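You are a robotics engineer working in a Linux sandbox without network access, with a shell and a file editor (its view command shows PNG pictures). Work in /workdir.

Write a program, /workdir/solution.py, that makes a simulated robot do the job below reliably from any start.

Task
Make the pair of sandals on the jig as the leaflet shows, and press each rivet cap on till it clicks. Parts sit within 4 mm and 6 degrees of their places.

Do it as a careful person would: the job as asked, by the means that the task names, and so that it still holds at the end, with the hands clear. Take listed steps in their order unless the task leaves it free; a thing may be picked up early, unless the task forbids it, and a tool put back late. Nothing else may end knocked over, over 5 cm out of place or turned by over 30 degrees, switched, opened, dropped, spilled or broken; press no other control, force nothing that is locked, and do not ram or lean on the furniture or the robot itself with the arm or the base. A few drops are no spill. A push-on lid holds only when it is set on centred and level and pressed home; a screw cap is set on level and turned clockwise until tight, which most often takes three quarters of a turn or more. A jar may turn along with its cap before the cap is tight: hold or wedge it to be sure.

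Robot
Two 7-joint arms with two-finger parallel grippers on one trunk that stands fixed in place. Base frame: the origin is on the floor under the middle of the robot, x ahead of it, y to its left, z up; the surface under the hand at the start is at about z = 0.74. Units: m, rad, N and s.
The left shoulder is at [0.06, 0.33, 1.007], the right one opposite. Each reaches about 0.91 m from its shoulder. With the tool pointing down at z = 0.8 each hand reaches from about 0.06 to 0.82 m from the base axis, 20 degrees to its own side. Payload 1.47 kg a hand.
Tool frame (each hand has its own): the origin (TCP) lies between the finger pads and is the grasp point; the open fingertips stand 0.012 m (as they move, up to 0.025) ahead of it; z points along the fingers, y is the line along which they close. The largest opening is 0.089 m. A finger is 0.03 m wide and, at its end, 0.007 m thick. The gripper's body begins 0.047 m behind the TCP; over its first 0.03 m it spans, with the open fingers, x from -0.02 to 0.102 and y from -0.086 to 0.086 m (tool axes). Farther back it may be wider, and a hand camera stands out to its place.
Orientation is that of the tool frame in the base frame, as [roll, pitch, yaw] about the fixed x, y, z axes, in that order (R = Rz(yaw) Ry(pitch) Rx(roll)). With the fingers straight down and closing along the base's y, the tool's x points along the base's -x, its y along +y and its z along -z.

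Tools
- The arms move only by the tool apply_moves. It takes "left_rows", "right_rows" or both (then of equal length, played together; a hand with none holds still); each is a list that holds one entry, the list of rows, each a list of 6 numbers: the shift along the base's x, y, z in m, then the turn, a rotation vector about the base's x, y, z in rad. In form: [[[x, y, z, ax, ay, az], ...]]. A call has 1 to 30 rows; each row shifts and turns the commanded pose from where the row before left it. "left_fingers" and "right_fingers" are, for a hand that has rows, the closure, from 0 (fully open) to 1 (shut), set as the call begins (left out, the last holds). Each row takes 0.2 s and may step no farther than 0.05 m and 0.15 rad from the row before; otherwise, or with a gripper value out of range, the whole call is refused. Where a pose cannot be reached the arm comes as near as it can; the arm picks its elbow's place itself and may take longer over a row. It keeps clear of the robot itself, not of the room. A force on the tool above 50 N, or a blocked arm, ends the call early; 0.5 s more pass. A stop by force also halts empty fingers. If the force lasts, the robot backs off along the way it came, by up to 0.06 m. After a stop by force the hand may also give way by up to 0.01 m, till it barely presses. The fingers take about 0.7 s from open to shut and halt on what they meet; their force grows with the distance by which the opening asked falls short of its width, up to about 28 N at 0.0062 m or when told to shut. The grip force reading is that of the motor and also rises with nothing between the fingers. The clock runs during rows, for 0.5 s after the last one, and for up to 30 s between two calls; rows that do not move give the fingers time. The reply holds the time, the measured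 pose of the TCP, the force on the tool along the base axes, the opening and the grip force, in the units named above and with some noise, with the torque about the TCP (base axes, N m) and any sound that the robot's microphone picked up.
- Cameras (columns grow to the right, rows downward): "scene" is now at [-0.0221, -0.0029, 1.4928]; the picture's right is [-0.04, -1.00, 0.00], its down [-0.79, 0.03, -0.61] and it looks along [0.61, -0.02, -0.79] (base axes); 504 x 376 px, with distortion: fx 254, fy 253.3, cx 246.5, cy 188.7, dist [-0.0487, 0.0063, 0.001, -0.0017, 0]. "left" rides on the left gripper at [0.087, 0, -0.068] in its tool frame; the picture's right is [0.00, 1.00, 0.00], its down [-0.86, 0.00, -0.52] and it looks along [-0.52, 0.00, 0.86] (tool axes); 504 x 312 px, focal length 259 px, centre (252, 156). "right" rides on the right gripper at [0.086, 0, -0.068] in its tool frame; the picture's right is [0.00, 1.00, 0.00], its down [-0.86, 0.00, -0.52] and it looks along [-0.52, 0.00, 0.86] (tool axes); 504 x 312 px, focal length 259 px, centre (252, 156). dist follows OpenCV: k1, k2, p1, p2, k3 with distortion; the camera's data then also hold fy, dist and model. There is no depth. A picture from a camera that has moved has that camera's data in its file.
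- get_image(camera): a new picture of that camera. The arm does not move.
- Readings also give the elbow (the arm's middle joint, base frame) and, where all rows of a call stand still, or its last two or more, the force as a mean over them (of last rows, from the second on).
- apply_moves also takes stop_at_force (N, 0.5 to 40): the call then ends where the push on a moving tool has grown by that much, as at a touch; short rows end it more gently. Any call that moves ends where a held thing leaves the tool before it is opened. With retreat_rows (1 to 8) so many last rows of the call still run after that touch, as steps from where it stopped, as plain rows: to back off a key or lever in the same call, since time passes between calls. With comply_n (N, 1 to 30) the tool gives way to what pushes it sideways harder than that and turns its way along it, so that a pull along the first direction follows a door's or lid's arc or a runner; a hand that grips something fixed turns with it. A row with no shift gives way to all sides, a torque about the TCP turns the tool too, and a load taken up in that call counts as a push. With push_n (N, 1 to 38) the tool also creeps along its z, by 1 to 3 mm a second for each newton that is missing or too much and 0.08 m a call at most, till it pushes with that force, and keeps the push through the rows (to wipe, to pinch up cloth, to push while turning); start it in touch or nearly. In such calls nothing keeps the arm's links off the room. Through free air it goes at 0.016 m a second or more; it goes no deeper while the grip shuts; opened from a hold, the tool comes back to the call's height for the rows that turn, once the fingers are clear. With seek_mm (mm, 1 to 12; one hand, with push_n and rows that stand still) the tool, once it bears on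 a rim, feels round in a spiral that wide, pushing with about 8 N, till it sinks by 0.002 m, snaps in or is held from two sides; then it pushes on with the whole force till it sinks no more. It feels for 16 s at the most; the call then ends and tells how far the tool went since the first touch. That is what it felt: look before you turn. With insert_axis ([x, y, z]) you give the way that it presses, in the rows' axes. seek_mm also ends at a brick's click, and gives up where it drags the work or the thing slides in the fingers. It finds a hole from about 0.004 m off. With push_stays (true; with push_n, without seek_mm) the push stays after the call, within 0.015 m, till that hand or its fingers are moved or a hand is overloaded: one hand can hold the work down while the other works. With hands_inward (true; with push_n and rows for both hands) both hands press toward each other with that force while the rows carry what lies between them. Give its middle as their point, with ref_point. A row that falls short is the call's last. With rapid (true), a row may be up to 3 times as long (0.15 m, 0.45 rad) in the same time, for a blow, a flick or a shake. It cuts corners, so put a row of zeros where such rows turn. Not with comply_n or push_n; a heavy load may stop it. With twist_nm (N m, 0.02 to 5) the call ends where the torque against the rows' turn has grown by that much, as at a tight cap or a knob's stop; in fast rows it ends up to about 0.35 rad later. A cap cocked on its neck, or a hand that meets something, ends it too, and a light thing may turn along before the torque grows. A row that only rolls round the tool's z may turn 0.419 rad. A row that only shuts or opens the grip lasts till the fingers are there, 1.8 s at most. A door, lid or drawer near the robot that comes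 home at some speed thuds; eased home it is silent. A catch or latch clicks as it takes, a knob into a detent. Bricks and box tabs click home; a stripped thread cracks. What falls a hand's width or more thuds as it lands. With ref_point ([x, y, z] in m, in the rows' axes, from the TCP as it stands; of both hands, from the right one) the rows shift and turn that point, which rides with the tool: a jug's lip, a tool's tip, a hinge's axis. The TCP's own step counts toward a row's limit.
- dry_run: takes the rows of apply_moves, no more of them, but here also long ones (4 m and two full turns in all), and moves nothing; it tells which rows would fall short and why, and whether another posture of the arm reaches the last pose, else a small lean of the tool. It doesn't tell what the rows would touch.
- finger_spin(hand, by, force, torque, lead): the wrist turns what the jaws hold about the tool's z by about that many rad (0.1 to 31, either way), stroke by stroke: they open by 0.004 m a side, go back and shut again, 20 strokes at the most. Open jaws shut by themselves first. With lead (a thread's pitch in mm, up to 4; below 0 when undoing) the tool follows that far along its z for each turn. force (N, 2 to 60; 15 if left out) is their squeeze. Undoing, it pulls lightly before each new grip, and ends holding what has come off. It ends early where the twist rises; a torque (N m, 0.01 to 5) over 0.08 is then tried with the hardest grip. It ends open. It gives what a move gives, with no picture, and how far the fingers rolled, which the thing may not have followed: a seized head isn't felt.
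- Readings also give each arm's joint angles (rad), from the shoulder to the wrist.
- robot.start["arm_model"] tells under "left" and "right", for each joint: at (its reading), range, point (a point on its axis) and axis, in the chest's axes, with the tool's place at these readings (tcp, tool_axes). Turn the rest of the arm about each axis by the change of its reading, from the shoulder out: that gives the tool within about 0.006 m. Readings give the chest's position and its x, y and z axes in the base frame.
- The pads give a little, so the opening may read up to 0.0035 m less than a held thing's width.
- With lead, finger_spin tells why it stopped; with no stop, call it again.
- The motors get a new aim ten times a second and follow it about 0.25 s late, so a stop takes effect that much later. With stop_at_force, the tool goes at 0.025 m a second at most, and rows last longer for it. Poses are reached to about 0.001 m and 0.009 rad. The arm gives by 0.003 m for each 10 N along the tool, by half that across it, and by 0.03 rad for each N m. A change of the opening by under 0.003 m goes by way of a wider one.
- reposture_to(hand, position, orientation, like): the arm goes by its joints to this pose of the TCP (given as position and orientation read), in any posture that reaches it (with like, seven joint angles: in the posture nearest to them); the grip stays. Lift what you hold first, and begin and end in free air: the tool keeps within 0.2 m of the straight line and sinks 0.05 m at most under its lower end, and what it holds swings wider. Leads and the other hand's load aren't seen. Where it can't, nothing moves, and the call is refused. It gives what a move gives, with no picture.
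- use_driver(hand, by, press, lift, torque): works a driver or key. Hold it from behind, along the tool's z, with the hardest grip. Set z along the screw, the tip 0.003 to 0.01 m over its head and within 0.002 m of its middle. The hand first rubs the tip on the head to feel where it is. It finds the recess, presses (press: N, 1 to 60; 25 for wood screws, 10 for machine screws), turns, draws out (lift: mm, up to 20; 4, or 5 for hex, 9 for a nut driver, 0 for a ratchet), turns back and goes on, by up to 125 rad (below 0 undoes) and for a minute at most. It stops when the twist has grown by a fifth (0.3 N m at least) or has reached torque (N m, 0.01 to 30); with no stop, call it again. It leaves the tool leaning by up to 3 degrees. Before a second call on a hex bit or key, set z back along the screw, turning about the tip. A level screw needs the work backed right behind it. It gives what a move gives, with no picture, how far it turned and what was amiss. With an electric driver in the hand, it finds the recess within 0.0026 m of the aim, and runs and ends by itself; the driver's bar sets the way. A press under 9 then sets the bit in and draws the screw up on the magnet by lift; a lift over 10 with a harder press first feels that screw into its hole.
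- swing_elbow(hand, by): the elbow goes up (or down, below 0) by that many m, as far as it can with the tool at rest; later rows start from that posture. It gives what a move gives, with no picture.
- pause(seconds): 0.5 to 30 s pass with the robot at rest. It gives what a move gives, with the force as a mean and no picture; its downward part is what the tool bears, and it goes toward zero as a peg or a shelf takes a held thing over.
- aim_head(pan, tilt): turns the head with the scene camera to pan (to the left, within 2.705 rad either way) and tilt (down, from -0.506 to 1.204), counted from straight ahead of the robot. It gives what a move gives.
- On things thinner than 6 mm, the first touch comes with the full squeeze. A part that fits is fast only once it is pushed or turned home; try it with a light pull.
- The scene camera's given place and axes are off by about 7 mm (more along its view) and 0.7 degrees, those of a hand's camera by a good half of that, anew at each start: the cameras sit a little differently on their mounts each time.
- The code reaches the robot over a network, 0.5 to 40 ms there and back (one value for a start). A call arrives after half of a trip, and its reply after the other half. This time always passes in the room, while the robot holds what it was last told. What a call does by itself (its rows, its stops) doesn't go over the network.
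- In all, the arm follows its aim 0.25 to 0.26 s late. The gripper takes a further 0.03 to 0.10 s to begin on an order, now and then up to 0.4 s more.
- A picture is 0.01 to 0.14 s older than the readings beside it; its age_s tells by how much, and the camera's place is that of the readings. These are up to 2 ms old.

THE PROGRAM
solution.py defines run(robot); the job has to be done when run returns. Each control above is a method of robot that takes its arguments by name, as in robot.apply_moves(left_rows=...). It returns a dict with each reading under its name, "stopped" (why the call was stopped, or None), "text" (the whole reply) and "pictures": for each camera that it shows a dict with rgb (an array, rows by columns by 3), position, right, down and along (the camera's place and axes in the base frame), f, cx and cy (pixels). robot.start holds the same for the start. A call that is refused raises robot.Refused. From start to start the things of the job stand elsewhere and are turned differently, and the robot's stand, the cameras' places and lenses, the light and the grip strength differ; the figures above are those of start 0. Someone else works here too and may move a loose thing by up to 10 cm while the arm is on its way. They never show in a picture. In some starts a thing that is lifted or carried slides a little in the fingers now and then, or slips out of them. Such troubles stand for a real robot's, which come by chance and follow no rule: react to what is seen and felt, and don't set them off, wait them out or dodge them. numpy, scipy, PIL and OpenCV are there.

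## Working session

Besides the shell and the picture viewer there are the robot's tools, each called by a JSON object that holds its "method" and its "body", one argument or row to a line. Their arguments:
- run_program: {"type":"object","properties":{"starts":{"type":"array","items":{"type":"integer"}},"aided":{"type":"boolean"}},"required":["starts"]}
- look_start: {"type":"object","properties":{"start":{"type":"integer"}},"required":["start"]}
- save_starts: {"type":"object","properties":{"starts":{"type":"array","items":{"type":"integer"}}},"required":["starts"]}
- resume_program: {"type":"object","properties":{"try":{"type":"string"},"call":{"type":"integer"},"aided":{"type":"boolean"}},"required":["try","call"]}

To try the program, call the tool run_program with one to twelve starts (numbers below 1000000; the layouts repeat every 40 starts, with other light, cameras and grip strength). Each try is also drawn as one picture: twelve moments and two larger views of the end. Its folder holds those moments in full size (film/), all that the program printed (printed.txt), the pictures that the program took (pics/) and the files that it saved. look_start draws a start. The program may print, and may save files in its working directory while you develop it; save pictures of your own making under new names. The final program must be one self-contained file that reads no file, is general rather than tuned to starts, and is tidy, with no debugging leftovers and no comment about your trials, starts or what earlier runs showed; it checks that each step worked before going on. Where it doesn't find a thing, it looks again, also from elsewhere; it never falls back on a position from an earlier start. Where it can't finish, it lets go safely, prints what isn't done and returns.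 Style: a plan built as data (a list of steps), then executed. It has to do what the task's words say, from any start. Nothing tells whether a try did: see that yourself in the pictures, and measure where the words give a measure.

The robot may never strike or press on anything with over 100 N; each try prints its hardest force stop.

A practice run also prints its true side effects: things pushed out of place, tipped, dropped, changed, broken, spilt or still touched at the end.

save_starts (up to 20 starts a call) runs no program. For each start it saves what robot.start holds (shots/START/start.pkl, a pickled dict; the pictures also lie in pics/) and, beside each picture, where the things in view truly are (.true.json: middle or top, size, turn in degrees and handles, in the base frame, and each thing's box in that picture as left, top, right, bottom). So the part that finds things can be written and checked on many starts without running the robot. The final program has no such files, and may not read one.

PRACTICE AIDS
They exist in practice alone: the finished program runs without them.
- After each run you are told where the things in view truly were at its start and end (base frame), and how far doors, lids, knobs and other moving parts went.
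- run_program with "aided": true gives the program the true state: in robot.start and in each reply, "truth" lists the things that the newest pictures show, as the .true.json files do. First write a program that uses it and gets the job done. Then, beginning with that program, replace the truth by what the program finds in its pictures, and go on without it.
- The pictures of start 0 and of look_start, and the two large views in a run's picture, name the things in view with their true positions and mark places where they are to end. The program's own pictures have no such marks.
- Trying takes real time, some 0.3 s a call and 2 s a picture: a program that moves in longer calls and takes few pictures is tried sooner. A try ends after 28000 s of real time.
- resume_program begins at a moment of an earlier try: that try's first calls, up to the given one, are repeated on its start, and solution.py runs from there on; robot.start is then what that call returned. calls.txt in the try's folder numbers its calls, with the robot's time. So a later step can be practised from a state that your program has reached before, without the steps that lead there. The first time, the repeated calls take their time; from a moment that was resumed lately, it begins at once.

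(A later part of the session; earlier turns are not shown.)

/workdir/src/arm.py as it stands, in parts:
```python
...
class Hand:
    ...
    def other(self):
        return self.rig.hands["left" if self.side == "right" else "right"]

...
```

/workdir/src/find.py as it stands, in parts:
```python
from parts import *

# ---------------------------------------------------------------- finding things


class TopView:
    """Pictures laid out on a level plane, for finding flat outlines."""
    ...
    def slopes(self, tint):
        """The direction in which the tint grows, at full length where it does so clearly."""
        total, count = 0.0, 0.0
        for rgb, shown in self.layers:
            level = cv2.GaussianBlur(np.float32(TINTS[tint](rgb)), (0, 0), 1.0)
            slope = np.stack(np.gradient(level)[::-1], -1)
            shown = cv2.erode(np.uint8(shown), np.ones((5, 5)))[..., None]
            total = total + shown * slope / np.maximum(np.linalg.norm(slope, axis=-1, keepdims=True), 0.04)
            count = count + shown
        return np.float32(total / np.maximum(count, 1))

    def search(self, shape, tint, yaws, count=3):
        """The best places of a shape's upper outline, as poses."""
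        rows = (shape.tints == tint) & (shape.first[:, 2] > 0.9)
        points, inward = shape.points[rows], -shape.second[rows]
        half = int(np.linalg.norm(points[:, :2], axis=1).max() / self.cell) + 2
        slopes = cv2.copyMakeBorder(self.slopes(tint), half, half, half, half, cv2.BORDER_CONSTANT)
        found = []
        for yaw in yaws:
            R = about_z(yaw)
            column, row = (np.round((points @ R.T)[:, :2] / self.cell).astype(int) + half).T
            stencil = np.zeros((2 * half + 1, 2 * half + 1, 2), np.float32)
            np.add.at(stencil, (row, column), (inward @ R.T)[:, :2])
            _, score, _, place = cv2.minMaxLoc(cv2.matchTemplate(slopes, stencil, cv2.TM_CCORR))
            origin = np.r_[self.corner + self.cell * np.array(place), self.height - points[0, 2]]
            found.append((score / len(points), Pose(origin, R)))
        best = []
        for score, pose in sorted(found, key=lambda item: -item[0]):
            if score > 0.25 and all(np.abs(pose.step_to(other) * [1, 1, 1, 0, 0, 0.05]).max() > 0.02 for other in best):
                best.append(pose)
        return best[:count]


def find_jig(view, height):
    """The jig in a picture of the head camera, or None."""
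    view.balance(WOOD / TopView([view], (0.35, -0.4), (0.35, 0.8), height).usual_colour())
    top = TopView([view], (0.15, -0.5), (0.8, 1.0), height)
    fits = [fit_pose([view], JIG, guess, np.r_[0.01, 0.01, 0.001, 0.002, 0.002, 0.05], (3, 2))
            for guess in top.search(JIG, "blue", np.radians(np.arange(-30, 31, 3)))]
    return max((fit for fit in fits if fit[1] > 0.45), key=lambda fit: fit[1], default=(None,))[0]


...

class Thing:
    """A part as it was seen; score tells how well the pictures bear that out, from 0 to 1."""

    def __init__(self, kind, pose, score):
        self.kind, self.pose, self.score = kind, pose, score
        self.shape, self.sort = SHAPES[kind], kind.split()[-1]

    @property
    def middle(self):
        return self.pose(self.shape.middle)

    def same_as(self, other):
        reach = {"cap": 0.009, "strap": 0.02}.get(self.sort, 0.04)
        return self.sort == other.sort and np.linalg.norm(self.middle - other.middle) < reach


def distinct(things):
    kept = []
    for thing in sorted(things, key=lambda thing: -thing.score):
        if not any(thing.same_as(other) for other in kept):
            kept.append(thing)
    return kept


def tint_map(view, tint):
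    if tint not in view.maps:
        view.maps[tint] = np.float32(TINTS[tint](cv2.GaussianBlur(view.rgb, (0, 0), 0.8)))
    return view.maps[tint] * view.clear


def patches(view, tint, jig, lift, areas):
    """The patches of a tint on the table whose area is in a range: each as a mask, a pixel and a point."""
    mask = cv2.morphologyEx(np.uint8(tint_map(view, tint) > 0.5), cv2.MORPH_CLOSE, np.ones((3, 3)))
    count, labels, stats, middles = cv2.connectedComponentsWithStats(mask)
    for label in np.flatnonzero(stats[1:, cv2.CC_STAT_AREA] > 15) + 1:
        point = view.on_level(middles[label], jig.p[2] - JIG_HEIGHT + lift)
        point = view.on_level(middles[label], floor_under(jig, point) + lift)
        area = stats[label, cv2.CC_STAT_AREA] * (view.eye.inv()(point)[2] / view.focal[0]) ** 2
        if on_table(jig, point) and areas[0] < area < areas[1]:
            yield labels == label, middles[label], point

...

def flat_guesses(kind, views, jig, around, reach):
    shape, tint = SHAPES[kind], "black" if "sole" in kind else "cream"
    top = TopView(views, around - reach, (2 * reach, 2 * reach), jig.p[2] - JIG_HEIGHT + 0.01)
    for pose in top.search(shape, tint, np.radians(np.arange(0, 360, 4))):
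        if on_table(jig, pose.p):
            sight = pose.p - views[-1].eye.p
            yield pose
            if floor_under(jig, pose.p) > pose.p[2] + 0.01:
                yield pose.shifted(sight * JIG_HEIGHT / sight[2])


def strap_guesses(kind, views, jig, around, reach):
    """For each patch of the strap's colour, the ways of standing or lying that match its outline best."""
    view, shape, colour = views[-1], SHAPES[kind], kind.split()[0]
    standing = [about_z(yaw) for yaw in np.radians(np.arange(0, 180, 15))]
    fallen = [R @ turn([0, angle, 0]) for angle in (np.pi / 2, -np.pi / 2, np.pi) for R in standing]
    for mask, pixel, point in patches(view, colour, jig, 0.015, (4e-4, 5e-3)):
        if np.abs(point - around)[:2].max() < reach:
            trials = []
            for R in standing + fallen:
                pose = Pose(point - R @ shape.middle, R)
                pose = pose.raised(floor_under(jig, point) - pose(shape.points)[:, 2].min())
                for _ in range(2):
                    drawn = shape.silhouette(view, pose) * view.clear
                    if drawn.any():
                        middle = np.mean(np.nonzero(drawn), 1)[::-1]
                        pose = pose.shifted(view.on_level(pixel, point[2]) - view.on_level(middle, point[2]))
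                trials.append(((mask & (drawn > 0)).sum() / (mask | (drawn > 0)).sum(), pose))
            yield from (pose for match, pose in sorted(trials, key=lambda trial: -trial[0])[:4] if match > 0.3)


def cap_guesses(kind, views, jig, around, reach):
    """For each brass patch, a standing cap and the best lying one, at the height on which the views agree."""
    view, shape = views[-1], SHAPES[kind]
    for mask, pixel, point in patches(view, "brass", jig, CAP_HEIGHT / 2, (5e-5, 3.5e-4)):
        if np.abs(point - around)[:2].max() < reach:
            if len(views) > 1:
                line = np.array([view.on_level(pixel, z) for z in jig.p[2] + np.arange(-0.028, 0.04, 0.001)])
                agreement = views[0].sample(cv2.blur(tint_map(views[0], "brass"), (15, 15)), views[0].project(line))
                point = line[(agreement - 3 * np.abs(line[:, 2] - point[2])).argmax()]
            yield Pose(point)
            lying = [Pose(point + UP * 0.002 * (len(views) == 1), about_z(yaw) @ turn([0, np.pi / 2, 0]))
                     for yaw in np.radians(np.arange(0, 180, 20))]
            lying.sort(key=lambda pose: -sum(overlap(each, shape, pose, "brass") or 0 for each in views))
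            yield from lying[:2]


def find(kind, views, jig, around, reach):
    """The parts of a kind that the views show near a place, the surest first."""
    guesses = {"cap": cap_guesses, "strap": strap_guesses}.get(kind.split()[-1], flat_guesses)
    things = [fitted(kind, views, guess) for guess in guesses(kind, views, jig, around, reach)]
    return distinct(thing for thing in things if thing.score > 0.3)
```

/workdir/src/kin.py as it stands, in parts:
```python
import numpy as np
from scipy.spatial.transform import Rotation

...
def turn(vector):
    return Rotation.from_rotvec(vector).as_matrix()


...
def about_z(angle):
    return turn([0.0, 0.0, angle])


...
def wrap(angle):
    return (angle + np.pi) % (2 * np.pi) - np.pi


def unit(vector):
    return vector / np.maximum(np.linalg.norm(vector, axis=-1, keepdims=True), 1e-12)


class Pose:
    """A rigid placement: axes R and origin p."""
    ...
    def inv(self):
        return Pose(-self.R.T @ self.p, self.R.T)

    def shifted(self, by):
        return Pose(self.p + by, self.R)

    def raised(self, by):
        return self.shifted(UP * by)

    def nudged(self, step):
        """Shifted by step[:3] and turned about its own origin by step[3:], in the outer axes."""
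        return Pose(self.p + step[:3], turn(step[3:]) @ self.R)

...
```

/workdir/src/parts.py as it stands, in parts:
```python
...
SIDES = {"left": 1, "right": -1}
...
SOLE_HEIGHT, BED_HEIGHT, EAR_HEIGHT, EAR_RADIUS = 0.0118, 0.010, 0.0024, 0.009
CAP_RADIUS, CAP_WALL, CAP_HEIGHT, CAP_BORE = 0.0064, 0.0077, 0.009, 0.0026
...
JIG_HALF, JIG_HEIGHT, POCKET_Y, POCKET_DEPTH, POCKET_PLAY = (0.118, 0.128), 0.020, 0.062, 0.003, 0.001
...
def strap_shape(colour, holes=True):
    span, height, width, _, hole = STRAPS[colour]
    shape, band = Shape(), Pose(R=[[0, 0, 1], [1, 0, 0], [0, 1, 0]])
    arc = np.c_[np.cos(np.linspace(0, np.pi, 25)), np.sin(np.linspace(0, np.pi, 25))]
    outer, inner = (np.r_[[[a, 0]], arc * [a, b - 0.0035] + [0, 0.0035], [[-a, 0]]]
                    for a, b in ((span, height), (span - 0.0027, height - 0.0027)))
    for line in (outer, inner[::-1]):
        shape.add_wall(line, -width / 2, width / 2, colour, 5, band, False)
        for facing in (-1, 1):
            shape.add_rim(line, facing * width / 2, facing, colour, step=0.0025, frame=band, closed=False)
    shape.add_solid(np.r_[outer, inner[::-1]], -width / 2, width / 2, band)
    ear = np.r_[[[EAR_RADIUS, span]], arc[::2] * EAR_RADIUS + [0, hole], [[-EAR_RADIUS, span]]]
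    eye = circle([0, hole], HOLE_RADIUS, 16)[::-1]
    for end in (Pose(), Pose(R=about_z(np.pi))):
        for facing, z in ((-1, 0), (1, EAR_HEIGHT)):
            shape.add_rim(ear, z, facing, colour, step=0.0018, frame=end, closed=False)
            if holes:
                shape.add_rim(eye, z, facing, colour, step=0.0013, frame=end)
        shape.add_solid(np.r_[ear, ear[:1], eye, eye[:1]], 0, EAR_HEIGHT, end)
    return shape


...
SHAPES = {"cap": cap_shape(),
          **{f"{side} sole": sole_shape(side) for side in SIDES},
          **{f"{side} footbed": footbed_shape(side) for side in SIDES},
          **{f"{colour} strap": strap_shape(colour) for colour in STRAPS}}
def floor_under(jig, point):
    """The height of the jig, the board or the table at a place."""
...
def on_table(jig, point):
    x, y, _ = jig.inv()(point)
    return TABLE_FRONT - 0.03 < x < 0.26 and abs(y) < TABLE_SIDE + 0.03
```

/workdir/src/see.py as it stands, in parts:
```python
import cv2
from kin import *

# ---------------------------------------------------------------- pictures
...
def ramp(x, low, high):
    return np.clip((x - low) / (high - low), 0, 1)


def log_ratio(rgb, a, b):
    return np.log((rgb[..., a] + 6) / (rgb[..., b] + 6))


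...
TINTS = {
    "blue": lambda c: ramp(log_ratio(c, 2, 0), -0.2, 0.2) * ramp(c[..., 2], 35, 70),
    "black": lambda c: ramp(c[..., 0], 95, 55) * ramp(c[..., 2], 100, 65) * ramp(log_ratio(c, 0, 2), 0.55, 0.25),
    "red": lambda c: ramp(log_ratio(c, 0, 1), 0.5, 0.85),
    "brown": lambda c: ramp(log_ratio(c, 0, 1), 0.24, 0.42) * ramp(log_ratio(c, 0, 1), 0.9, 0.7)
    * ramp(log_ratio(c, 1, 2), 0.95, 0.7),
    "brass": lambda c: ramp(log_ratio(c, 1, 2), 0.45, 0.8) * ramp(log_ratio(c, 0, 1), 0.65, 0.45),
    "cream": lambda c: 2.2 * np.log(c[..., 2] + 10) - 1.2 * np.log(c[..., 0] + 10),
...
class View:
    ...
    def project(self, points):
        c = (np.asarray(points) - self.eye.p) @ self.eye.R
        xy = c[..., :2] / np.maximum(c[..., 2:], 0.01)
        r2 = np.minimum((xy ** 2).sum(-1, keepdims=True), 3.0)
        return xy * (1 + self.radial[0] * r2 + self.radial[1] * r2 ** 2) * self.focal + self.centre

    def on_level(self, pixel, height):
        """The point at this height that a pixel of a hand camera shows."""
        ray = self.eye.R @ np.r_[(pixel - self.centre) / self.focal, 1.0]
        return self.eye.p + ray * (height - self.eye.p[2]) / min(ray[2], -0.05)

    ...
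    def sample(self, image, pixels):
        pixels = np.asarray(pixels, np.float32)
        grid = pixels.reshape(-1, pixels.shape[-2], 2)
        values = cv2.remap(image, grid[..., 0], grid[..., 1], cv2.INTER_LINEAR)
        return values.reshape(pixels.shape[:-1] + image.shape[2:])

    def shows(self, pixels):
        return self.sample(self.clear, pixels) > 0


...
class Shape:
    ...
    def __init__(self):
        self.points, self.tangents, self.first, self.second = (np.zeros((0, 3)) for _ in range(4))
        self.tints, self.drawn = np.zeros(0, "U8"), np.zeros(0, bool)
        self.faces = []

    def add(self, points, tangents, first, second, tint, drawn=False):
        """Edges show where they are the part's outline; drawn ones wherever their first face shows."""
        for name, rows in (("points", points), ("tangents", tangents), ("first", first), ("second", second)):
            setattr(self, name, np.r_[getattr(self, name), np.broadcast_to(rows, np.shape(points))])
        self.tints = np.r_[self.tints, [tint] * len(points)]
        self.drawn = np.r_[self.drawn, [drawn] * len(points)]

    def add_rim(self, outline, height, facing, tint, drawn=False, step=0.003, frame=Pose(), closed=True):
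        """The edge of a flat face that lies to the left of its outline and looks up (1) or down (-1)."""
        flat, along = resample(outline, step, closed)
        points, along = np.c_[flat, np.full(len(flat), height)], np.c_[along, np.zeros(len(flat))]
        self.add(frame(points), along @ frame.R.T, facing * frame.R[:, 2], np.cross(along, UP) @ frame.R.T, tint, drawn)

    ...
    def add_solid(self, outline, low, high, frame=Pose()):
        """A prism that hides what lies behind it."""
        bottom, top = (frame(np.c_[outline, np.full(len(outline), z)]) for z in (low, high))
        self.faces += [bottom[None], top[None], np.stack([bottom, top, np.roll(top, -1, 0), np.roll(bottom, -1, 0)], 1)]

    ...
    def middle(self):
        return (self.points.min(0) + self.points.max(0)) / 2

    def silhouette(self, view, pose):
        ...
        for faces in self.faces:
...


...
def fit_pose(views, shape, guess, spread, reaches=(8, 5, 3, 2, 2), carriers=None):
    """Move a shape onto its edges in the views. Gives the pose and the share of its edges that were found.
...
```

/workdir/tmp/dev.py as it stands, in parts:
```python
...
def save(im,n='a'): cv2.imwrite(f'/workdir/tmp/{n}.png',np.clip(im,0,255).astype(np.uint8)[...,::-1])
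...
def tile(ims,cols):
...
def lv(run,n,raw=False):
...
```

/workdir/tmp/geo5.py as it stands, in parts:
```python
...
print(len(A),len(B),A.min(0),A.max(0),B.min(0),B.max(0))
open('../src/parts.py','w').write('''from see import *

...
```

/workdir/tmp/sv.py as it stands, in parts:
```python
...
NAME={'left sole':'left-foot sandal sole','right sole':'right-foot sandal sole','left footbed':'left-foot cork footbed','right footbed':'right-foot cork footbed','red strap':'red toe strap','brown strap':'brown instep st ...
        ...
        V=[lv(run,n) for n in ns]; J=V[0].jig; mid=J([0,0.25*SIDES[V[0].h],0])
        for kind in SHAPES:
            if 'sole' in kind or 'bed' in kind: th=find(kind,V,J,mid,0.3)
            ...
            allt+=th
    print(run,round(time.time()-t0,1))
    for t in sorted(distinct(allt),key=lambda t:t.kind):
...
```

View /workdir/tmp/a.png

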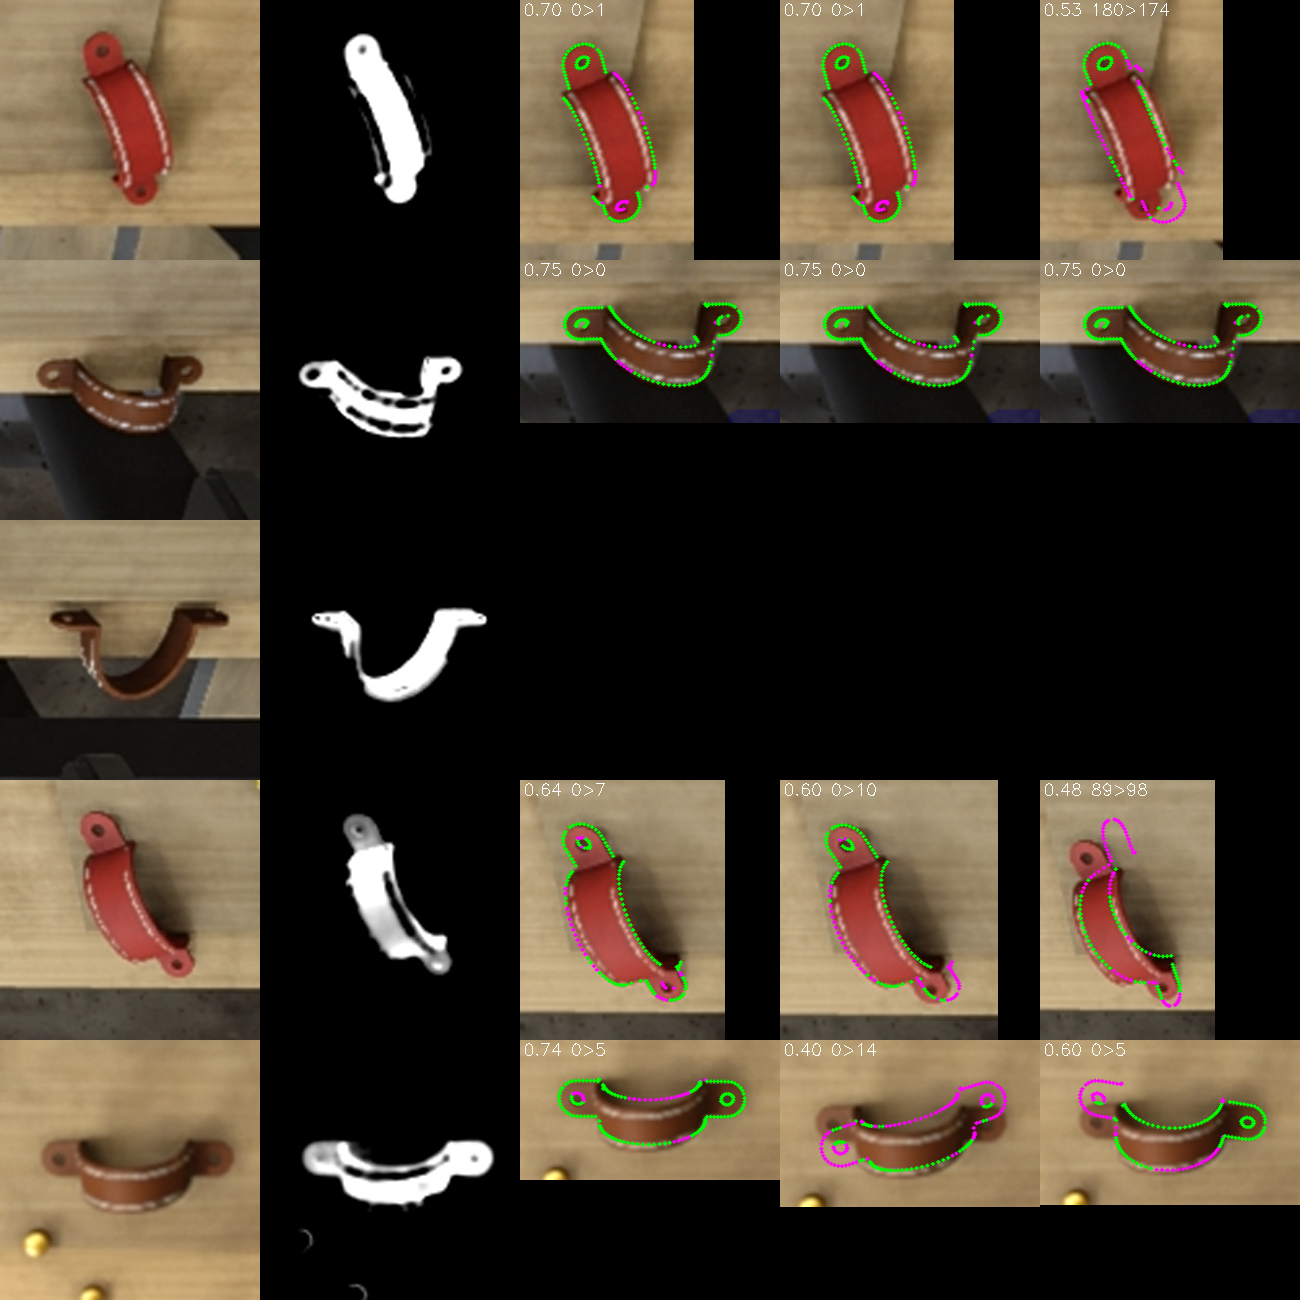

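```bash
cd /workdir; python3 - <<'E'
s=open('src/see.py').read()
a=s.index('    "red": lambda'); b=s.index('    "brass": lambda')
s=s[:a]+'''    "leather": lambda c: ramp(log_ratio(c, 0, 1), 0.24, 0.44) * ramp(log_ratio(c, 1, 2), 0.95, 0.7),
'''+s[b:]
s=s.replace('''        return (self.points.min(0) + self.points.max(0)) / 2
''','''        return (self.corners.min(0) + self.corners.max(0)) / 2
''')
s=s.replace('''        self.faces = []
''','''        self.faces, self.corners = [], np.zeros((0, 3))
''')
s=s.replace('''        self.faces += [bottom[None]''','''        self.corners = np.r_[self.corners, bottom, top]
        self.faces += [bottom[None]''')
open('src/see.py','w').write(s)
s=open('src/parts.py').read()
s=s.replace("-width / 2, width / 2, colour, 5","-width / 2, width / 2, \"leather\", 5").replace("facing, colour, step","facing, \"leather\", step")
s=s.replace('''            shape.add_rim(line, facing * width / 2, facing, "leather", step=0.0025, frame=band, closed=False)''','''            shape.add_rim(line, facing * width / 2, facing, "leather", step=0.0025, frame=band, closed=False)''')
open('src/parts.py','w').write(s)

s=open('src/find.py').read()
a=s.index("        half = int(np.linalg.norm"); b=s.index("        best = []")
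s=s[:a]+'''        slopes = self.slopes(tint)
        size = [fft.next_fast_len(length + int(0.11 / self.cell)) for length in slopes.shape]
        spectrum, found = fft.fft2(slopes, size), []
        for yaw in yaws:
            R = about_z(yaw)
            column, row = np.round((points @ R.T)[:, :2] / self.cell).astype(int).T
            stencil = np.zeros(size, np.complex64)
            np.add.at(stencil, (row, column), (inward @ R.T)[:, :2] @ [1, 1j])
            scores = fft.ifft2(spectrum * fft.fft2(stencil).conj()).real[:len(slopes), :slopes.shape[1]]
            place = np.unravel_index(scores.argmax(), scores.shape)
            origin = np.r_[self.corner + self.cell * np.array(place[::-1]), self.height - points[0, 2]]
            found.append((scores[place] / len(points), Pose(origin, R)))
'''+s[b:]
a=s.index("            slope = np.stack(np.gradient"); b=s.index("    def search(")
s=s[:a]+'''            down, right = np.gradient(level)
            shown = cv2.erode(np.uint8(shown), np.ones((5, 5)))
            total = total + shown * (right + 1j * down) / np.maximum(np.hypot(right, down), 0.04)
            count = count + shown
        return np.complex64(total / np.maximum(count, 1))

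'''+s[b:]
s=s.replace('"""The direction in which the tint grows, at full length where it does so clearly."""','"""The direction in which a tint grows, as a complex number of length 1 where it does so clearly."""')
s=s.replace("from parts import *\n","from parts import *\nfrom scipy import fft\nfrom scipy.spatial import cKDTree\n")
s=s[:s.index("class Thing:")]+'''class Thing:
    """A part as it was seen; score tells how well the pictures bear that out, from 0 to 1."""

    def __init__(self, kind, pose, score=1.0):
        self.kind, self.pose, self.score = kind, pose, score
        self.shape, self.sort = SHAPES[kind], kind.split()[-1]

    @property
    def middle(self):
        return self.pose(self.shape.middle)

    @property
    def cloud(self):
        return self.pose(self.shape.corners)

    def same_as(self, other):
        reach = {"cap": 0.011, "strap": 0.03}.get(self.sort, 0.06)
        alike = self.kind == other.kind or (self.sort == other.sort and self.sort != "strap")
        return alike and np.linalg.norm(self.middle - other.middle) < reach


def distinct(things):
    kept = []
    for thing in sorted(things, key=lambda thing: -thing.score):
        if not any(thing.same_as(other) for other in kept):
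            kept.append(thing)
    return kept


def tint_map(view, tint):
    """How much each pixel looks like a material; gaps as narrow as a strap's stitches are closed."""
    if tint not in view.maps:
        likeness = np.float32(TINTS[tint](cv2.GaussianBlur(view.rgb, (0, 0), 0.7)))
        gap = cv2.getStructuringElement(cv2.MORPH_ELLIPSE, (7, 7) if tint == "leather" else (3, 3))
        view.maps[tint] = cv2.morphologyEx(likeness, cv2.MORPH_CLOSE, gap)
    return view.maps[tint] * view.clear


def patches(view, tint, jig, lift, areas):
    """The patches of a tint on the table whose area is in a range: each as its pixels and a point."""
    _, labels, stats, middles = cv2.connectedComponentsWithStats(np.uint8(tint_map(view, tint) > 0.45))
    for label in np.flatnonzero(stats[1:, cv2.CC_STAT_AREA] > 15) + 1:
        point = view.on_level(middles[label], jig.p[2] - JIG_HEIGHT + lift)
        point = view.on_level(middles[label], floor_under(jig, point) + lift)
        area = stats[label, cv2.CC_STAT_AREA] * (view.eye.inv()(point)[2] / view.focal[0]) ** 2
        if on_table(jig, point) and areas[0] < area < areas[1]:
            yield np.argwhere(labels == label)[:, ::-1], point


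def overlap(view, shape, pose, tint):
    """The pixels of a shape's silhouette that have the tint, and those that should or should not have it."""
    inside = shape.silhouette(view, pose)
    if not inside.any():
        return np.zeros(2)
    left, top, width, height = cv2.boundingRect(inside)
    box = np.s_[max(top - 5, 0):top + height + 5, max(left - 5, 0):left + width + 5]
    inside, likeness = inside[box], tint_map(view, tint)[box]
    around = cv2.dilate(inside, np.ones((9, 9))) - inside
    return np.array([(likeness * inside).sum(), (inside * view.clear[box]).sum() + (likeness * around).sum()])


def fitted(kind, views, guess, reaches=(7, 4, 3, 2, 2)):
    """Fit a part to the views from a guess. One view alone leaves its height close to the guess."""
    shape, sort = SHAPES[kind], kind.split()[-1]
    depth = 0.004 if len(views) > 1 else 0.0003 if sort == "cap" else 0.002
    tilt = {"cap": 0.02, "strap": 0.15}.get(sort, 0.05)
    pose, score = fit_pose(views, shape, guess, np.r_[0.005, 0.005, depth, tilt, tilt, 0.2], reaches)
    if sort in ("cap", "strap"):
        agreed, total = sum(overlap(view, shape, pose, shape.tints[0]) for view in views)
        score = np.sqrt(score * agreed / (total + 10))
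    shown = np.any([view.shows(view.project(pose(shape.points))) for view in views], 0).mean()
    return Thing(kind, pose, float(score * ramp(shown, 0.2, 0.75)))


def flat_guesses(sort, views, jig, around, reach):
    """For each place where an outline fits, the left and the right foot's part."""
    top = TopView(views, around - reach, (2 * reach, 2 * reach), jig.p[2] - JIG_HEIGHT + 0.01, 0.0035)
    for side in SIDES:
        for pose in top.search(SHAPES[f"{side} {sort}"], "black" if sort == "sole" else "cream",
                               np.radians(np.arange(0, 360, 4)), 2):
            sight = pose.p - views[-1].eye.p
            rise = floor_under(jig, pose.p) - jig.p[2] + JIG_HEIGHT
            rises = [rise] + [rise + SOLE_HEIGHT] * (rise > 0 and sort == "footbed") + [0.0] * (rise < 0)
            if on_table(jig, pose.p):
                yield [(f"{side} {sort}", pose.shifted(sight * rise / sight[2])) for rise in rises]


def strap_guesses(sort, views, jig, around, reach):
    """For each patch of leather, the ways of standing or lying that match its outline best."""
    view = views[-1]
    standing = [about_z(yaw) for yaw in np.radians(np.arange(0, 180, 10))]
    axes = [R @ turn([0, angle, 0]) for angle in (0, np.pi / 2, -np.pi / 2, np.pi) for R in standing]
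    for pixels, point in patches(view, "leather", jig, 0.015, (3e-4, 5e-3)):
        if np.abs(point - around)[:2].max() > reach:
            continue
        redness = np.percentile(log_ratio(view.rgb[pixels[:, 1], pixels[:, 0]], 0, 1), 65)
        kind = "red strap" if redness > 0.72 else "brown strap"
        shape, trials = SHAPES[kind], []
        skin, patch, some = shape.points[::3], cKDTree(pixels), pixels[::len(pixels) // 80 + 1]
        for R in axes:
            pose = Pose(point - R @ shape.middle, R)
            pose = pose.raised(floor_under(jig, point) - pose(skin)[:, 2].min())
            drawn, shift = view.project(pose(skin)), np.zeros(2)
            tree = cKDTree(drawn)
            for _ in range(4):
                shown = np.r_[True, view.shows(drawn + shift)[1:]]
                off, nearest = patch.query(drawn[shown] + shift)
                bare, closest = tree.query(some - shift)
                shift += np.mean(pixels[nearest] - drawn[shown] - shift, 0) + np.mean(some - shift - drawn[closest], 0)
            start, end = (view.on_level(drawn.mean(0) + by, point[2]) for by in (0, shift))
            trials.append((np.mean(off ** 1.5) + np.mean(bare ** 1.5), pose.shifted(end - start)))
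        yield [(kind, pose) for _, pose in sorted(trials, key=lambda trial: trial[0])[:4]]


def cap_guesses(sort, views, jig, around, reach):
    """For each brass patch, a standing cap and the best lying ones, at the height on which the views agree."""
    view, shape = views[-1], SHAPES[sort]
    for pixels, point in patches(view, "brass", jig, CAP_HEIGHT / 2, (5e-5, 3.5e-4)):
        if np.abs(point - around)[:2].max() > reach:
            continue
        if len(views) == 1:
            yield [(sort, Pose(point))]
            continue
        line = np.array([view.on_level(pixels.mean(0), z) for z in jig.p[2] + np.arange(-0.028, 0.04, 0.001)])
        agreement = views[0].sample(cv2.blur(tint_map(views[0], "brass"), (19, 19)), views[0].project(line))
        point = line[(agreement - 3 * np.abs(line[:, 2] - point[2])).argmax()]
        lying = [Pose(point, about_z(yaw) @ turn([0, np.pi / 2, 0])) for yaw in np.radians(np.arange(0, 180, 20))]
        lying.sort(key=lambda pose: -np.divide(*sum(overlap(each, shape, pose, "brass") + [0, 1] for each in views)))
        yield [(sort, pose) for pose in [Pose(point)] + lying[:2]]


def find(sort, views, jig, around, reach):
    """The soles, footbeds, straps or caps that the views show near a place, the surest first."""
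    guesses = {"cap": cap_guesses, "strap": strap_guesses}.get(sort, flat_guesses)
    things = [max((fitted(kind, views, pose) for kind, pose in group), key=lambda thing: thing.score)
              for group in guesses(sort, views, jig, around, reach)]
    return distinct(thing for thing in things if thing.score > 0.4)
'''
open('src/find.py','w').write(s)
s=open('tmp/sv.py').read()
s=s.replace("for kind in SHAPES:","for kind in ('sole','footbed','strap','cap'):")
a=s.index("    print(run,")
s=s[:a]+'''    print(run,round(time.time()-t0,1),end=' ')
    last=None
    for t in sorted(distinct(allt),key=lambda t:t.kind):
        c=[o for o in T if o['name']==NAME[t.kind]] or [dict(centre=np.zeros(3))]; o=min(c,key=lambda o:np.linalg.norm(o['centre']-t.middle)); d=(t.middle-o['centre'])*1e3
        if t.kind!=last: print(('\\n' if t.kind=='cap' or last=='cap' else '')+' ',t.kind,end=': ')
        last=t.kind
        print('%.2f'%t.score,('d%.0f'%np.linalg.norm(d)+(' t%d/%d'%(np.degrees(t.pose.tilt),o['tilt']) if t.sort!='cap' else '')) if np.linalg.norm(d)<20 else '?%s'%(J.inv()(t.middle)*1e3).round().astype(int)[:2],end=', ')
    print()
'''
open('tmp/sv.py','w').write(s)
E
python3 tmp/sv.py 011_start{1,2,19,28} 009_start{0,35}
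```

```text
Traceback (most recent call last):
  File "/workdir/tmp/sv.py", line 11, in <module>
    if 'sole' in kind or 'bed' in kind: th=find(kind,V,J,mid,0.3)
                                           ~~~~^^^^^^^^^^^^^^^^^^
  File "/workdir/src/find.py", line 222, in find
    for group in guesses(sort, views, jig, around, reach)]
                 ~~~~~~~^^^^^^^^^^^^^^^^^^^^^^^^^^^^^^^^^
  File "/workdir/src/find.py", line 169, in flat_guesses
    rises = [rise] + [rise + SOLE_HEIGHT] * (rise > 0 and sort == "footbed") + [0.0] * (rise < 0)
                     ~~~~~~~~~~~~~~~~~~~~~^~~~~~~~~~~~~~~~~~~~~~~~~~~~~~~~~~
TypeError: can't multiply sequence by non-int of type 'numpy.bool'
```

```bash
cd /workdir; sed -i 's/rise = floor_under(jig, pose.p) - jig.p\[2\] + JIG_HEIGHT/rise = round(float(floor_under(jig, pose.p) - jig.p[2] + JIG_HEIGHT), 4)/' src/find.py; python3 tmp/sv.py 011_start{1,2,19,28} 009_start{0,35}
```

```text
011_start1 18.6   brown strap: 0.86 d4 t8/7, 0.66 d3 t4/0, 0.49 ?[169 505], 
  cap: 0.82 d1, 0.77 d1, 0.76 d3, 0.74 d1, 0.71 d1, 0.69 d1, 0.69 d2, 0.45 d1, 
  left footbed: 0.99 d1 t5/6,   left sole: 0.97 d1 t0/0,   red strap: 0.93 d4 t8/8, 0.92 d7 t90/90,   right footbed: 0.99 d1 t0/0,   right sole: 0.97 d1 t0/0, 
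011_start2 16.4   brown strap: 0.85 d1 t0/0, 0.75 d1 t1/0, 
  cap: 0.83 d1, 0.80 d1, 0.80 d1, 0.80 d1, 0.78 d1, 0.69 d1, 0.65 d1, 0.64 d1, 0.61 ?[188 359], 
  left footbed: 0.99 d1 t0/0,   left sole: 0.93 d1 t0/0,   red strap: 0.91 d1 t0/0, 0.82 d2 t0/0, 0.58 ?[173 510],   right footbed: 0.97 d2 t7/8,   right sole: 0.92 d1 t0/0, 
011_start19 14.7   brown strap: 0.80 d2 t87/90, 0.74 d6 t6/7, 
  cap: 0.80 d1, 0.79 d1, 0.76 d1, 0.74 d1, 0.74 d1, 0.72 d1, 0.66 d2, 0.62 d1, 0.57 ?[188 359], 
  left footbed: 0.90 d2 t5/6,   left sole: 0.95 d1 t0/0,   red strap: 0.87 d4 t6/6, 0.83 d1 t2/0, 0.56 ?[173 512],   right footbed: 0.98 d1 t0/0,   right sole: 0.95 d1 t0/0, 
011_start28 17.0   brown strap: 0.83 d1 t88/90, 0.77 d2 t5/0, 0.53 ?[169 504], 
  cap: 0.79 ?[-227 -310], 0.78 d0, 0.78 ?[-227  -44], 0.75 ?[-196  185], 0.71 ?[-209  -91], 0.65 ?[-232 -177], 0.61 d1, 0.61 d1, 0.45 ?[188 358], 
  left footbed: 0.67 d4 t3/6,   left sole: 0.95 d2 t0/0,   red strap: 0.92 d4 t6/6, 0.80 d3 t8/6, 0.44 ?[-227   78],   right footbed: 0.98 d2 t0/0,   right sole: 0.88 d1 t0/0, 
009_start0 16.8   brown strap: 0.87 d2 t0/0, 0.76 d1 t0/0, 0.52 ?[167 508], 
  cap: 0.79 d3, 0.79 d2, 0.77 d2, 0.77 d2, 0.76 d4, 0.75 d2, 0.73 d2, 0.64 d2, 
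  left footbed: 1.00 d1 t0/0,   left sole: 0.94 d3 t0/0,   red strap: 0.91 d2 t0/0, 0.91 d6 t7/6,   right footbed: 0.92 d1 t1/0,   right sole: 0.95 d1 t0/0, 
009_start35 14.9   brown strap: 0.51 d8 t22/90, 
  cap: 0.82 d1, 0.78 ?[-216  188], 0.78 ?[-226  217], 0.78 ?[-225   23], 0.78 ?[-213  148], 0.76 ?[-219  -17], 0.74 ?[-182 -105], 0.51 ?[187 359], 0.49 ?[-204 -142], 
  left footbed: 0.93 d4 t1/0,   left sole: 0.95 d3 t0/0,   red strap: 0.91 d2 t1/0, 0.59 ?[171 513], 0.45 d13 t5/6,   right footbed: 0.99 d2 t0/0,   right sole: 0.95 d1 t0/0, 
```

```bash
cd /workdir; cat > tmp/t.py <<'E'
from dev import *
from find import *
import cProfile,pstats
ims=[]
for n in (5,11):
    v=lv('009_start35',n); ims+=[v.rgb,np.stack([tint_map(v,'leather'),tint_map(v,'brass'),0*v.clear],-1)*255]
save(tile(ims,2))
V=[lv('009_start35',n) for n in (4,5)]
for sort in ('sole','strap','cap'):
    p=cProfile.Profile(); p.enable(); find(sort,V if sort=='sole' else V[1:],V[0].jig,V[0].jig([0,-0.25,0]),0.3); p.disable()
    st=pstats.Stats(p); print(sort,st.total_tt)
    for k,v in sorted(st.stats.items(),key=lambda kv:-kv[1][3])[:16]: print('   ',k[2][:30],v[0],round(v[2],2),round(v[3],2),end=';')
    print()
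E
python3 tmp/t.py
```

```text
sole 3.693101612
    find 1 0.0 3.69;    flat_guesses 5 0.0 2.73;    search 2 0.13 2.69;    <built-in method builtins.all> 180 0.0 1.56;    <genexpr> 2314 0.06 1.56;    step_to 2134 0.11 1.45;    turn_of 2134 0.34 1.16;    <built-in method builtins.max> 4 0.0 0.97;    <genexpr> 8 0.0 0.97;    fitted 4 0.0 0.96;    fit_pose 4 0.01 0.96;    __ua_function__ 362 0.0 0.81;    _execute_nD 362 0.01 0.81;    c2cn 362 0.01 0.8;    <built-in method scipy.fft._po 362 0.71 0.71;    match_edges 40 0.11 0.55;
strap 1.2182084249999998
    find 1 0.0 1.22;    strap_guesses 3 0.43 0.73;    <built-in method builtins.max> 2 0.0 0.49;    <genexpr> 10 0.0 0.49;    fitted 8 0.0 0.49;    fit_pose 8 0.0 0.47;    match_edges 40 0.05 0.23;    solve 40 0.03 0.23;    misses 848 0.03 0.18;    project 1552 0.12 0.15;    visible_edges 40 0.02 0.13;    silhouette 48 0.01 0.09;    <method 'reduce' of 'numpy.ufu 7692 0.09 0.09;    sample 824 0.01 0.06;    _mean 1744 0.02 0.05;    mean 1448 0.01 0.05;
cap 0.2582896819999999
    find 1 0.0 0.26;    <built-in method builtins.max> 6 0.0 0.24;    <genexpr> 12 0.0 0.24;    fitted 6 0.0 0.24;    fit_pose 6 0.0 0.23;    solve 30 0.02 0.14;    misses 636 0.02 0.11;    match_edges 30 0.02 0.08;    project 840 0.05 0.06;    visible_edges 30 0.01 0.04;    nudged 672 0.01 0.03;    silhouette 36 0.0 0.02;    <method 'sum' of 'numpy.ndarra 1674 0.0 0.02;    turn 672 0.02 0.02;    cap_guesses 7 0.0 0.02;    patches 7 0.0 0.02;
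```

View /workdir/tmp/a.png

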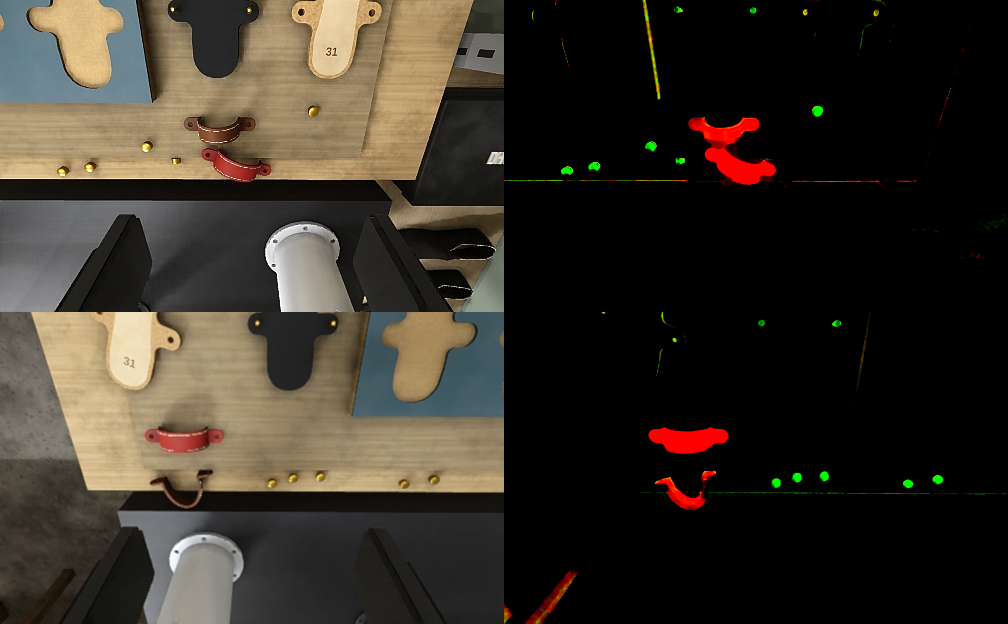

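```bash
cd /workdir; python3 - <<'E'
s=open('src/kin.py').read()
s=s.replace("import numpy as np\n","import cv2\nimport numpy as np\n")
s=s.replace("    return Rotation.from_rotvec(vector).as_matrix()\n","    return cv2.Rodrigues(np.array(vector, float))[0]\n")
open('src/kin.py','w').write(s)
s=open('src/see.py').read()
s=s.replace('''    "brass": lambda''','''    "red": lambda c: ramp(log_ratio(c, 0, 1) - log_ratio(c, 1, 2), 0.35, 0.6),
    "brass": lambda''')
open('src/see.py','w').write(s)
s=open('src/find.py').read()
a=s.index("        best = []"); b=s.index("def find_jig")
s=s[:a]+'''        best = []
        for score, pose in sorted(found, key=lambda item: -item[0]):
            if score > 0.25 and len(best) < count and all(
                    np.linalg.norm(pose.p - other.p) > 0.02 or abs(wrap(pose.yaw - other.yaw)) > 0.4 for other in best):
                best.append(pose)
        return best


'''+s[b:]
a=s.index("def tint_map"); b=s.index("def overlap")
s=s[:a]+'''def disc(size):
    return cv2.getStructuringElement(cv2.MORPH_ELLIPSE, (size, size))


def colour_map(view, kind):
    """How much each pixel looks like a cap or a strap of a kind; a strap's stitches are closed over."""
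    if not view.maps:
        rgb = cv2.GaussianBlur(view.rgb, (0, 0), 0.8)
        brass, leather, red = (np.float32(TINTS[tint](rgb)) for tint in ("brass", "leather", "red"))
        red = cv2.dilate(cv2.blur(red * leather, (5, 5)), disc(9)) > 0.6
        view.maps = {"cap": cv2.morphologyEx(cv2.morphologyEx(brass, cv2.MORPH_CLOSE, disc(3)), cv2.MORPH_OPEN, disc(3)),
                     "red strap": cv2.morphologyEx(leather * red, cv2.MORPH_CLOSE, disc(7)),
                     "brown strap": cv2.morphologyEx(leather * ~red, cv2.MORPH_CLOSE, disc(7))}
    return view.maps[kind] * view.clear


def patches(view, kind, jig, around, reach):
    """The whole patches of a kind's colour and size near a place: each as its pixels and a point."""
    lift, least, most = (CAP_HEIGHT / 2, 5e-5, 3.5e-4) if kind == "cap" else (0.015, 3e-4, 5e-3)
    _, labels, stats, middles = cv2.connectedComponentsWithStats(np.uint8(colour_map(view, kind) > 0.45))
    cut = set(np.r_[labels[0], labels[:, 0], labels[:, -1]]) | {0}
    for label in set(np.flatnonzero(stats[:, cv2.CC_STAT_AREA] > 15)) - cut:
        point = view.on_level(middles[label], jig.p[2] - JIG_HEIGHT + lift)
        point = view.on_level(middles[label], floor_under(jig, point) + lift)
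        area = stats[label, cv2.CC_STAT_AREA] * (view.eye.inv()(point)[2] / view.focal[0]) ** 2
        if on_table(jig, point) and least < area < most and np.abs(point - around)[:2].max() < reach:
            yield np.argwhere(labels == label)[:, ::-1], point


'''+s[b:]
s=s.replace('''def overlap(view, shape, pose, tint):
    """The pixels of a shape's silhouette that have the tint, and those that should or should not have it."""
    inside = shape.silhouette(view, pose)''','''def overlap(view, kind, pose):
    """The pixels of a part's silhouette that have its colour, and those that should or should not have it."""
    inside = SHAPES[kind].silhouette(view, pose)''')
s=s.replace("tint_map(view, tint)[box]","colour_map(view, kind)[box]").replace("overlap(view, shape, pose, shape.tints[0])","overlap(view, kind, pose)")
s=s.replace('''    for pixels, point in patches(view, "leather", jig, 0.015, (3e-4, 5e-3)):
        if np.abs(point - around)[:2].max() > reach:
            continue
        redness = np.percentile(log_ratio(view.rgb[pixels[:, 1], pixels[:, 0]], 0, 1), 65)
        kind = "red strap" if redness > 0.72 else "brown strap"
''','''    for pixels, point in patches(view, kind, jig, around, reach):
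''').replace("def strap_guesses(sort,","def strap_guesses(kind,")
s=s.replace('''    view, shape = views[-1], SHAPES[sort]
    for pixels, point in patches(view, "brass", jig, CAP_HEIGHT / 2, (5e-5, 3.5e-4)):
        if np.abs(point - around)[:2].max() > reach:
            continue
''','''    view = views[-1]
    for pixels, point in patches(view, sort, jig, around, reach):
''').replace('tint_map(views[0], "brass")','colour_map(views[0], sort)').replace('overlap(each, shape, pose, "brass")','overlap(each, sort, pose)')
s=s.replace("def cap_guesses(sort,","def cap_guesses(kind,").replace("patches(view, sort,","patches(view, kind,").replace("[(sort, Pose(point))]","[(kind, Pose(point))]").replace("colour_map(views[0], sort)","colour_map(views[0], kind)").replace("overlap(each, sort, pose)","overlap(each, kind, pose)").replace("[(sort, pose) for pose in [Pose","[(kind, pose) for pose in [Pose")
a=s.index("def flat_guesses"); b=s.index("def strap_guesses")
s=s[:a]+'''def flat_guesses(kind, views, jig, around, reach):
    """For each place where the outline fits, the heights at which the part may lie there."""
    top = TopView(views, around - reach - 0.1, [2 * reach + 0.2] * 2, jig.p[2] - JIG_HEIGHT + 0.01, 0.0035)
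    for pose in top.search(SHAPES[kind], "black" if "sole" in kind else "cream", np.radians(np.arange(0, 360, 4))):
        sight = pose.p - views[-1].eye.p
        rise = round(float(floor_under(jig, pose.p) - jig.p[2] + JIG_HEIGHT), 4)
        rises = [rise] + [rise + SOLE_HEIGHT] * (rise > 0 and "footbed" in kind) + [0.0] * (rise < 0)
        if on_table(jig, pose.p):
            yield [pose.shifted(sight * rise / sight[2]) for rise in rises]


'''+s[b:]
s=s.replace("yield [(kind, pose) for _, pose in sorted(trials","yield [pose for _, pose in sorted(trials").replace("yield [(kind, Pose(point))]","yield [Pose(point)]").replace("yield [(kind, pose) for pose in [Pose(point)] + lying[:2]]","yield [Pose(point)] + lying[:2]")
a=s.index("def find(sort")
s=s[:a]+'''def find(kind, views, jig, around, reach):
    """The parts of a kind that the views show near a place, the surest first."""
    sort = kind.split()[-1]
    guesses = {"cap": cap_guesses, "strap": strap_guesses}.get(sort, flat_guesses)
    things = [max((fitted(kind, views, pose) for pose in group), key=lambda thing: thing.score)
              for group in guesses(kind, views, jig, around, reach)]
    return distinct(thing for thing in things if thing.score > (0.42 if sort in ("cap", "strap") else 0.55))
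'''
open('src/find.py','w').write(s)
s=open('tmp/sv.py').read()
s=s.replace("for kind in ('sole','footbed','strap','cap'):","for kind in SHAPES:").replace("find(kind,V,J,mid,0.3)","find(kind,V,J,mid,0.22)")
open('tmp/sv.py','w').write(s)
E
python3 tmp/sv.py 011_start{1,28} 009_start35
```

```text
011_start1 15.6   brown strap: 0.85 d4 t8/7, 0.65 d3 t4/0, 
  cap: 0.76 d1, 0.75 d2, 0.73 d1, 0.70 d1, 0.66 d2, 0.66 d1, 0.59 d2, 
  left footbed: 0.66 d4 t2/6,   left sole: 0.97 d1 t0/0,   red strap: 0.93 d4 t8/8, 0.92 d7 t90/90,   right footbed: 0.99 d1 t0/0,   right sole: 0.97 d1 t0/0, 
011_start28 14.2   brown strap: 0.82 d3 t88/90, 0.76 d2 t5/0, 
  cap: 0.78 ?[-227 -310], 0.78 d0, 0.77 ?[-227  -44], 0.74 ?[-196  185], 0.69 ?[-209  -91], 0.64 ?[-232 -177], 0.60 d1, 0.58 d1, 
  left footbed: 0.66 d4 t3/6,   left sole: 0.95 d2 t0/0,   red strap: 0.92 d4 t6/6, 0.79 d4 t9/6,   right footbed: 0.98 d2 t0/0,   right sole: 0.88 d1 t0/0, 
009_start35 12.9   brown strap: 0.87 d2 t0/0, 0.47 d8 t23/90, 
  cap: 0.81 d1, 0.78 ?[-226  217], 0.77 ?[-216  188], 0.76 ?[-225   23], 0.76 ?[-213  148], 0.75 ?[-219  -17], 0.74 ?[-182 -105], 0.46 ?[-204 -142], 
  left footbed: 0.93 d4 t1/0,   left sole: 0.95 d3 t0/0,   red strap: 0.88 d2 t1/0, 0.85 d4 t5/6,   right footbed: 0.99 d2 t0/0,   right sole: 0.95 d1 t0/0, 
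```

```bash
cd /workdir; python3 - <<'E'
s=open('src/find.py').read()
s=s.replace('''    axes = [R @ turn([0, angle, 0]) for angle in (0, np.pi / 2, -np.pi / 2, np.pi) for R in standing]
''','''    axes = [R @ turn([0, angle, 0]) for angle in (0, np.pi / 2, -np.pi / 2, np.pi) for R in standing]
''')
s=s.replace('''        yield [pose for _, pose in sorted(trials, key=lambda trial: trial[0])[:4]]
''','''        ways = [sorted(trials[first:first + len(standing)], key=lambda trial: trial[0])
                for first in range(0, len(axes), len(standing))]
        yield [way[0][1] for way in ways] + [min(ways, key=lambda way: way[0][0])[1][1]]
''')
s=s.replace('''        if len(views) == 1:
            yield [Pose(point)]
            continue
        line =''','''        line =''')
s=s.replace('''        agreement = views[0].sample(cv2.blur(colour_map(views[0], kind), (19, 19)), views[0].project(line))
        point = line[(agreement - 3 * np.abs(line[:, 2] - point[2])).argmax()]
''','''        agreement = views[0].sample(cv2.blur(colour_map(views[0], kind), (19, 19)), views[0].project(line))
        point = line[(agreement - 3 * np.abs(line[:, 2] - point[2])).argmax()] if len(views) > 1 else point
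''')
a=s.index("def find(kind")
s=s[:a]+'''def best_fit(kind, views, guesses):
    """The best fit from any of the guesses. A middling one may be caught on wrong edges, so it is shaken."""
    best = max((fitted(kind, views, pose) for pose in guesses), key=lambda thing: thing.score)
    if kind != "cap" and 0.4 < best.score < (0.75 if best.sort == "strap" else 0.85):
        sight = unit(best.middle - views[-1].eye.p)
        shakes = np.r_[np.c_[np.zeros((2, 3)), 0.12 * np.eye(3)[:2]], [np.r_[0.007 * sight, 0, 0, 0]]]
        shaken = [fitted(kind, views, best.pose.nudged(shake), (4, 3, 2, 2)) for shake in np.r_[shakes, -shakes]]
        best = max([best] + shaken, key=lambda thing: thing.score)
    return best


def find(kind, views, jig, around, reach):
    """The parts of a kind that the views show near a place, the surest first."""
    sort = kind.split()[-1]
    guesses = {"cap": cap_guesses, "strap": strap_guesses}.get(sort, flat_guesses)
    things = [best_fit(kind, views, group) for group in guesses(kind, views, jig, around, reach)]
    return distinct(thing for thing in things if thing.score > {"cap": 0.3, "strap": 0.42}.get(sort, 0.55))
'''
open('src/find.py','w').write(s)
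E
python3 tmp/sv.py 011_start{1,28} 009_start35
```

```text
011_start1 14.0   brown strap: 0.85 d4 t8/7, 0.66 d3 t4/0, 
  cap: 0.81 d1, 0.80 d3, 0.77 d1, 0.74 d2, 0.70 d3, 0.67 d2, 0.66 d3, 0.44 d2, 
  left footbed: 0.99 d1 t5/6,   left sole: 0.97 d1 t0/0,   red strap: 0.93 d4 t8/8, 0.92 d7 t90/90,   right footbed: 0.99 d1 t0/0,   right sole: 0.97 d1 t0/0, 
011_start28 17.0   brown strap: 0.82 d3 t88/90, 0.76 d2 t5/0, 0.73 ?[-170 -204], 
  cap: 0.81 ?[-227  -44], 0.81 ?[-196  185], 0.80 ?[-209  -91], 0.79 ?[-226 -309], 0.78 d0, 0.65 ?[-232 -177], 0.63 d1, 0.62 d2, 
  left footbed: 0.95 d1 t6/6,   left sole: 0.95 d2 t0/0,   red strap: 0.92 d4 t6/6, 0.79 d4 t9/6,   right footbed: 0.98 d2 t0/0,   right sole: 0.88 d1 t0/0, 
009_start35 16.5   brown strap: 0.87 d2 t0/0, 0.46 d15 t17/90, 
  cap: 0.84 d1, 0.80 ?[-216  188], 0.79 ?[-218  -16], 0.79 ?[-225  217], 0.78 ?[-226   25], 0.78 ?[-182 -105], 0.76 ?[-213  148], 0.51 ?[-208 -142], 
  left footbed: 0.93 d4 t1/0,   left sole: 0.95 d3 t0/0,   red strap: 0.88 d2 t1/0, 0.85 d4 t5/6,   right footbed: 0.99 d2 t0/0,   right sole: 0.95 d1 t0/0, 
```

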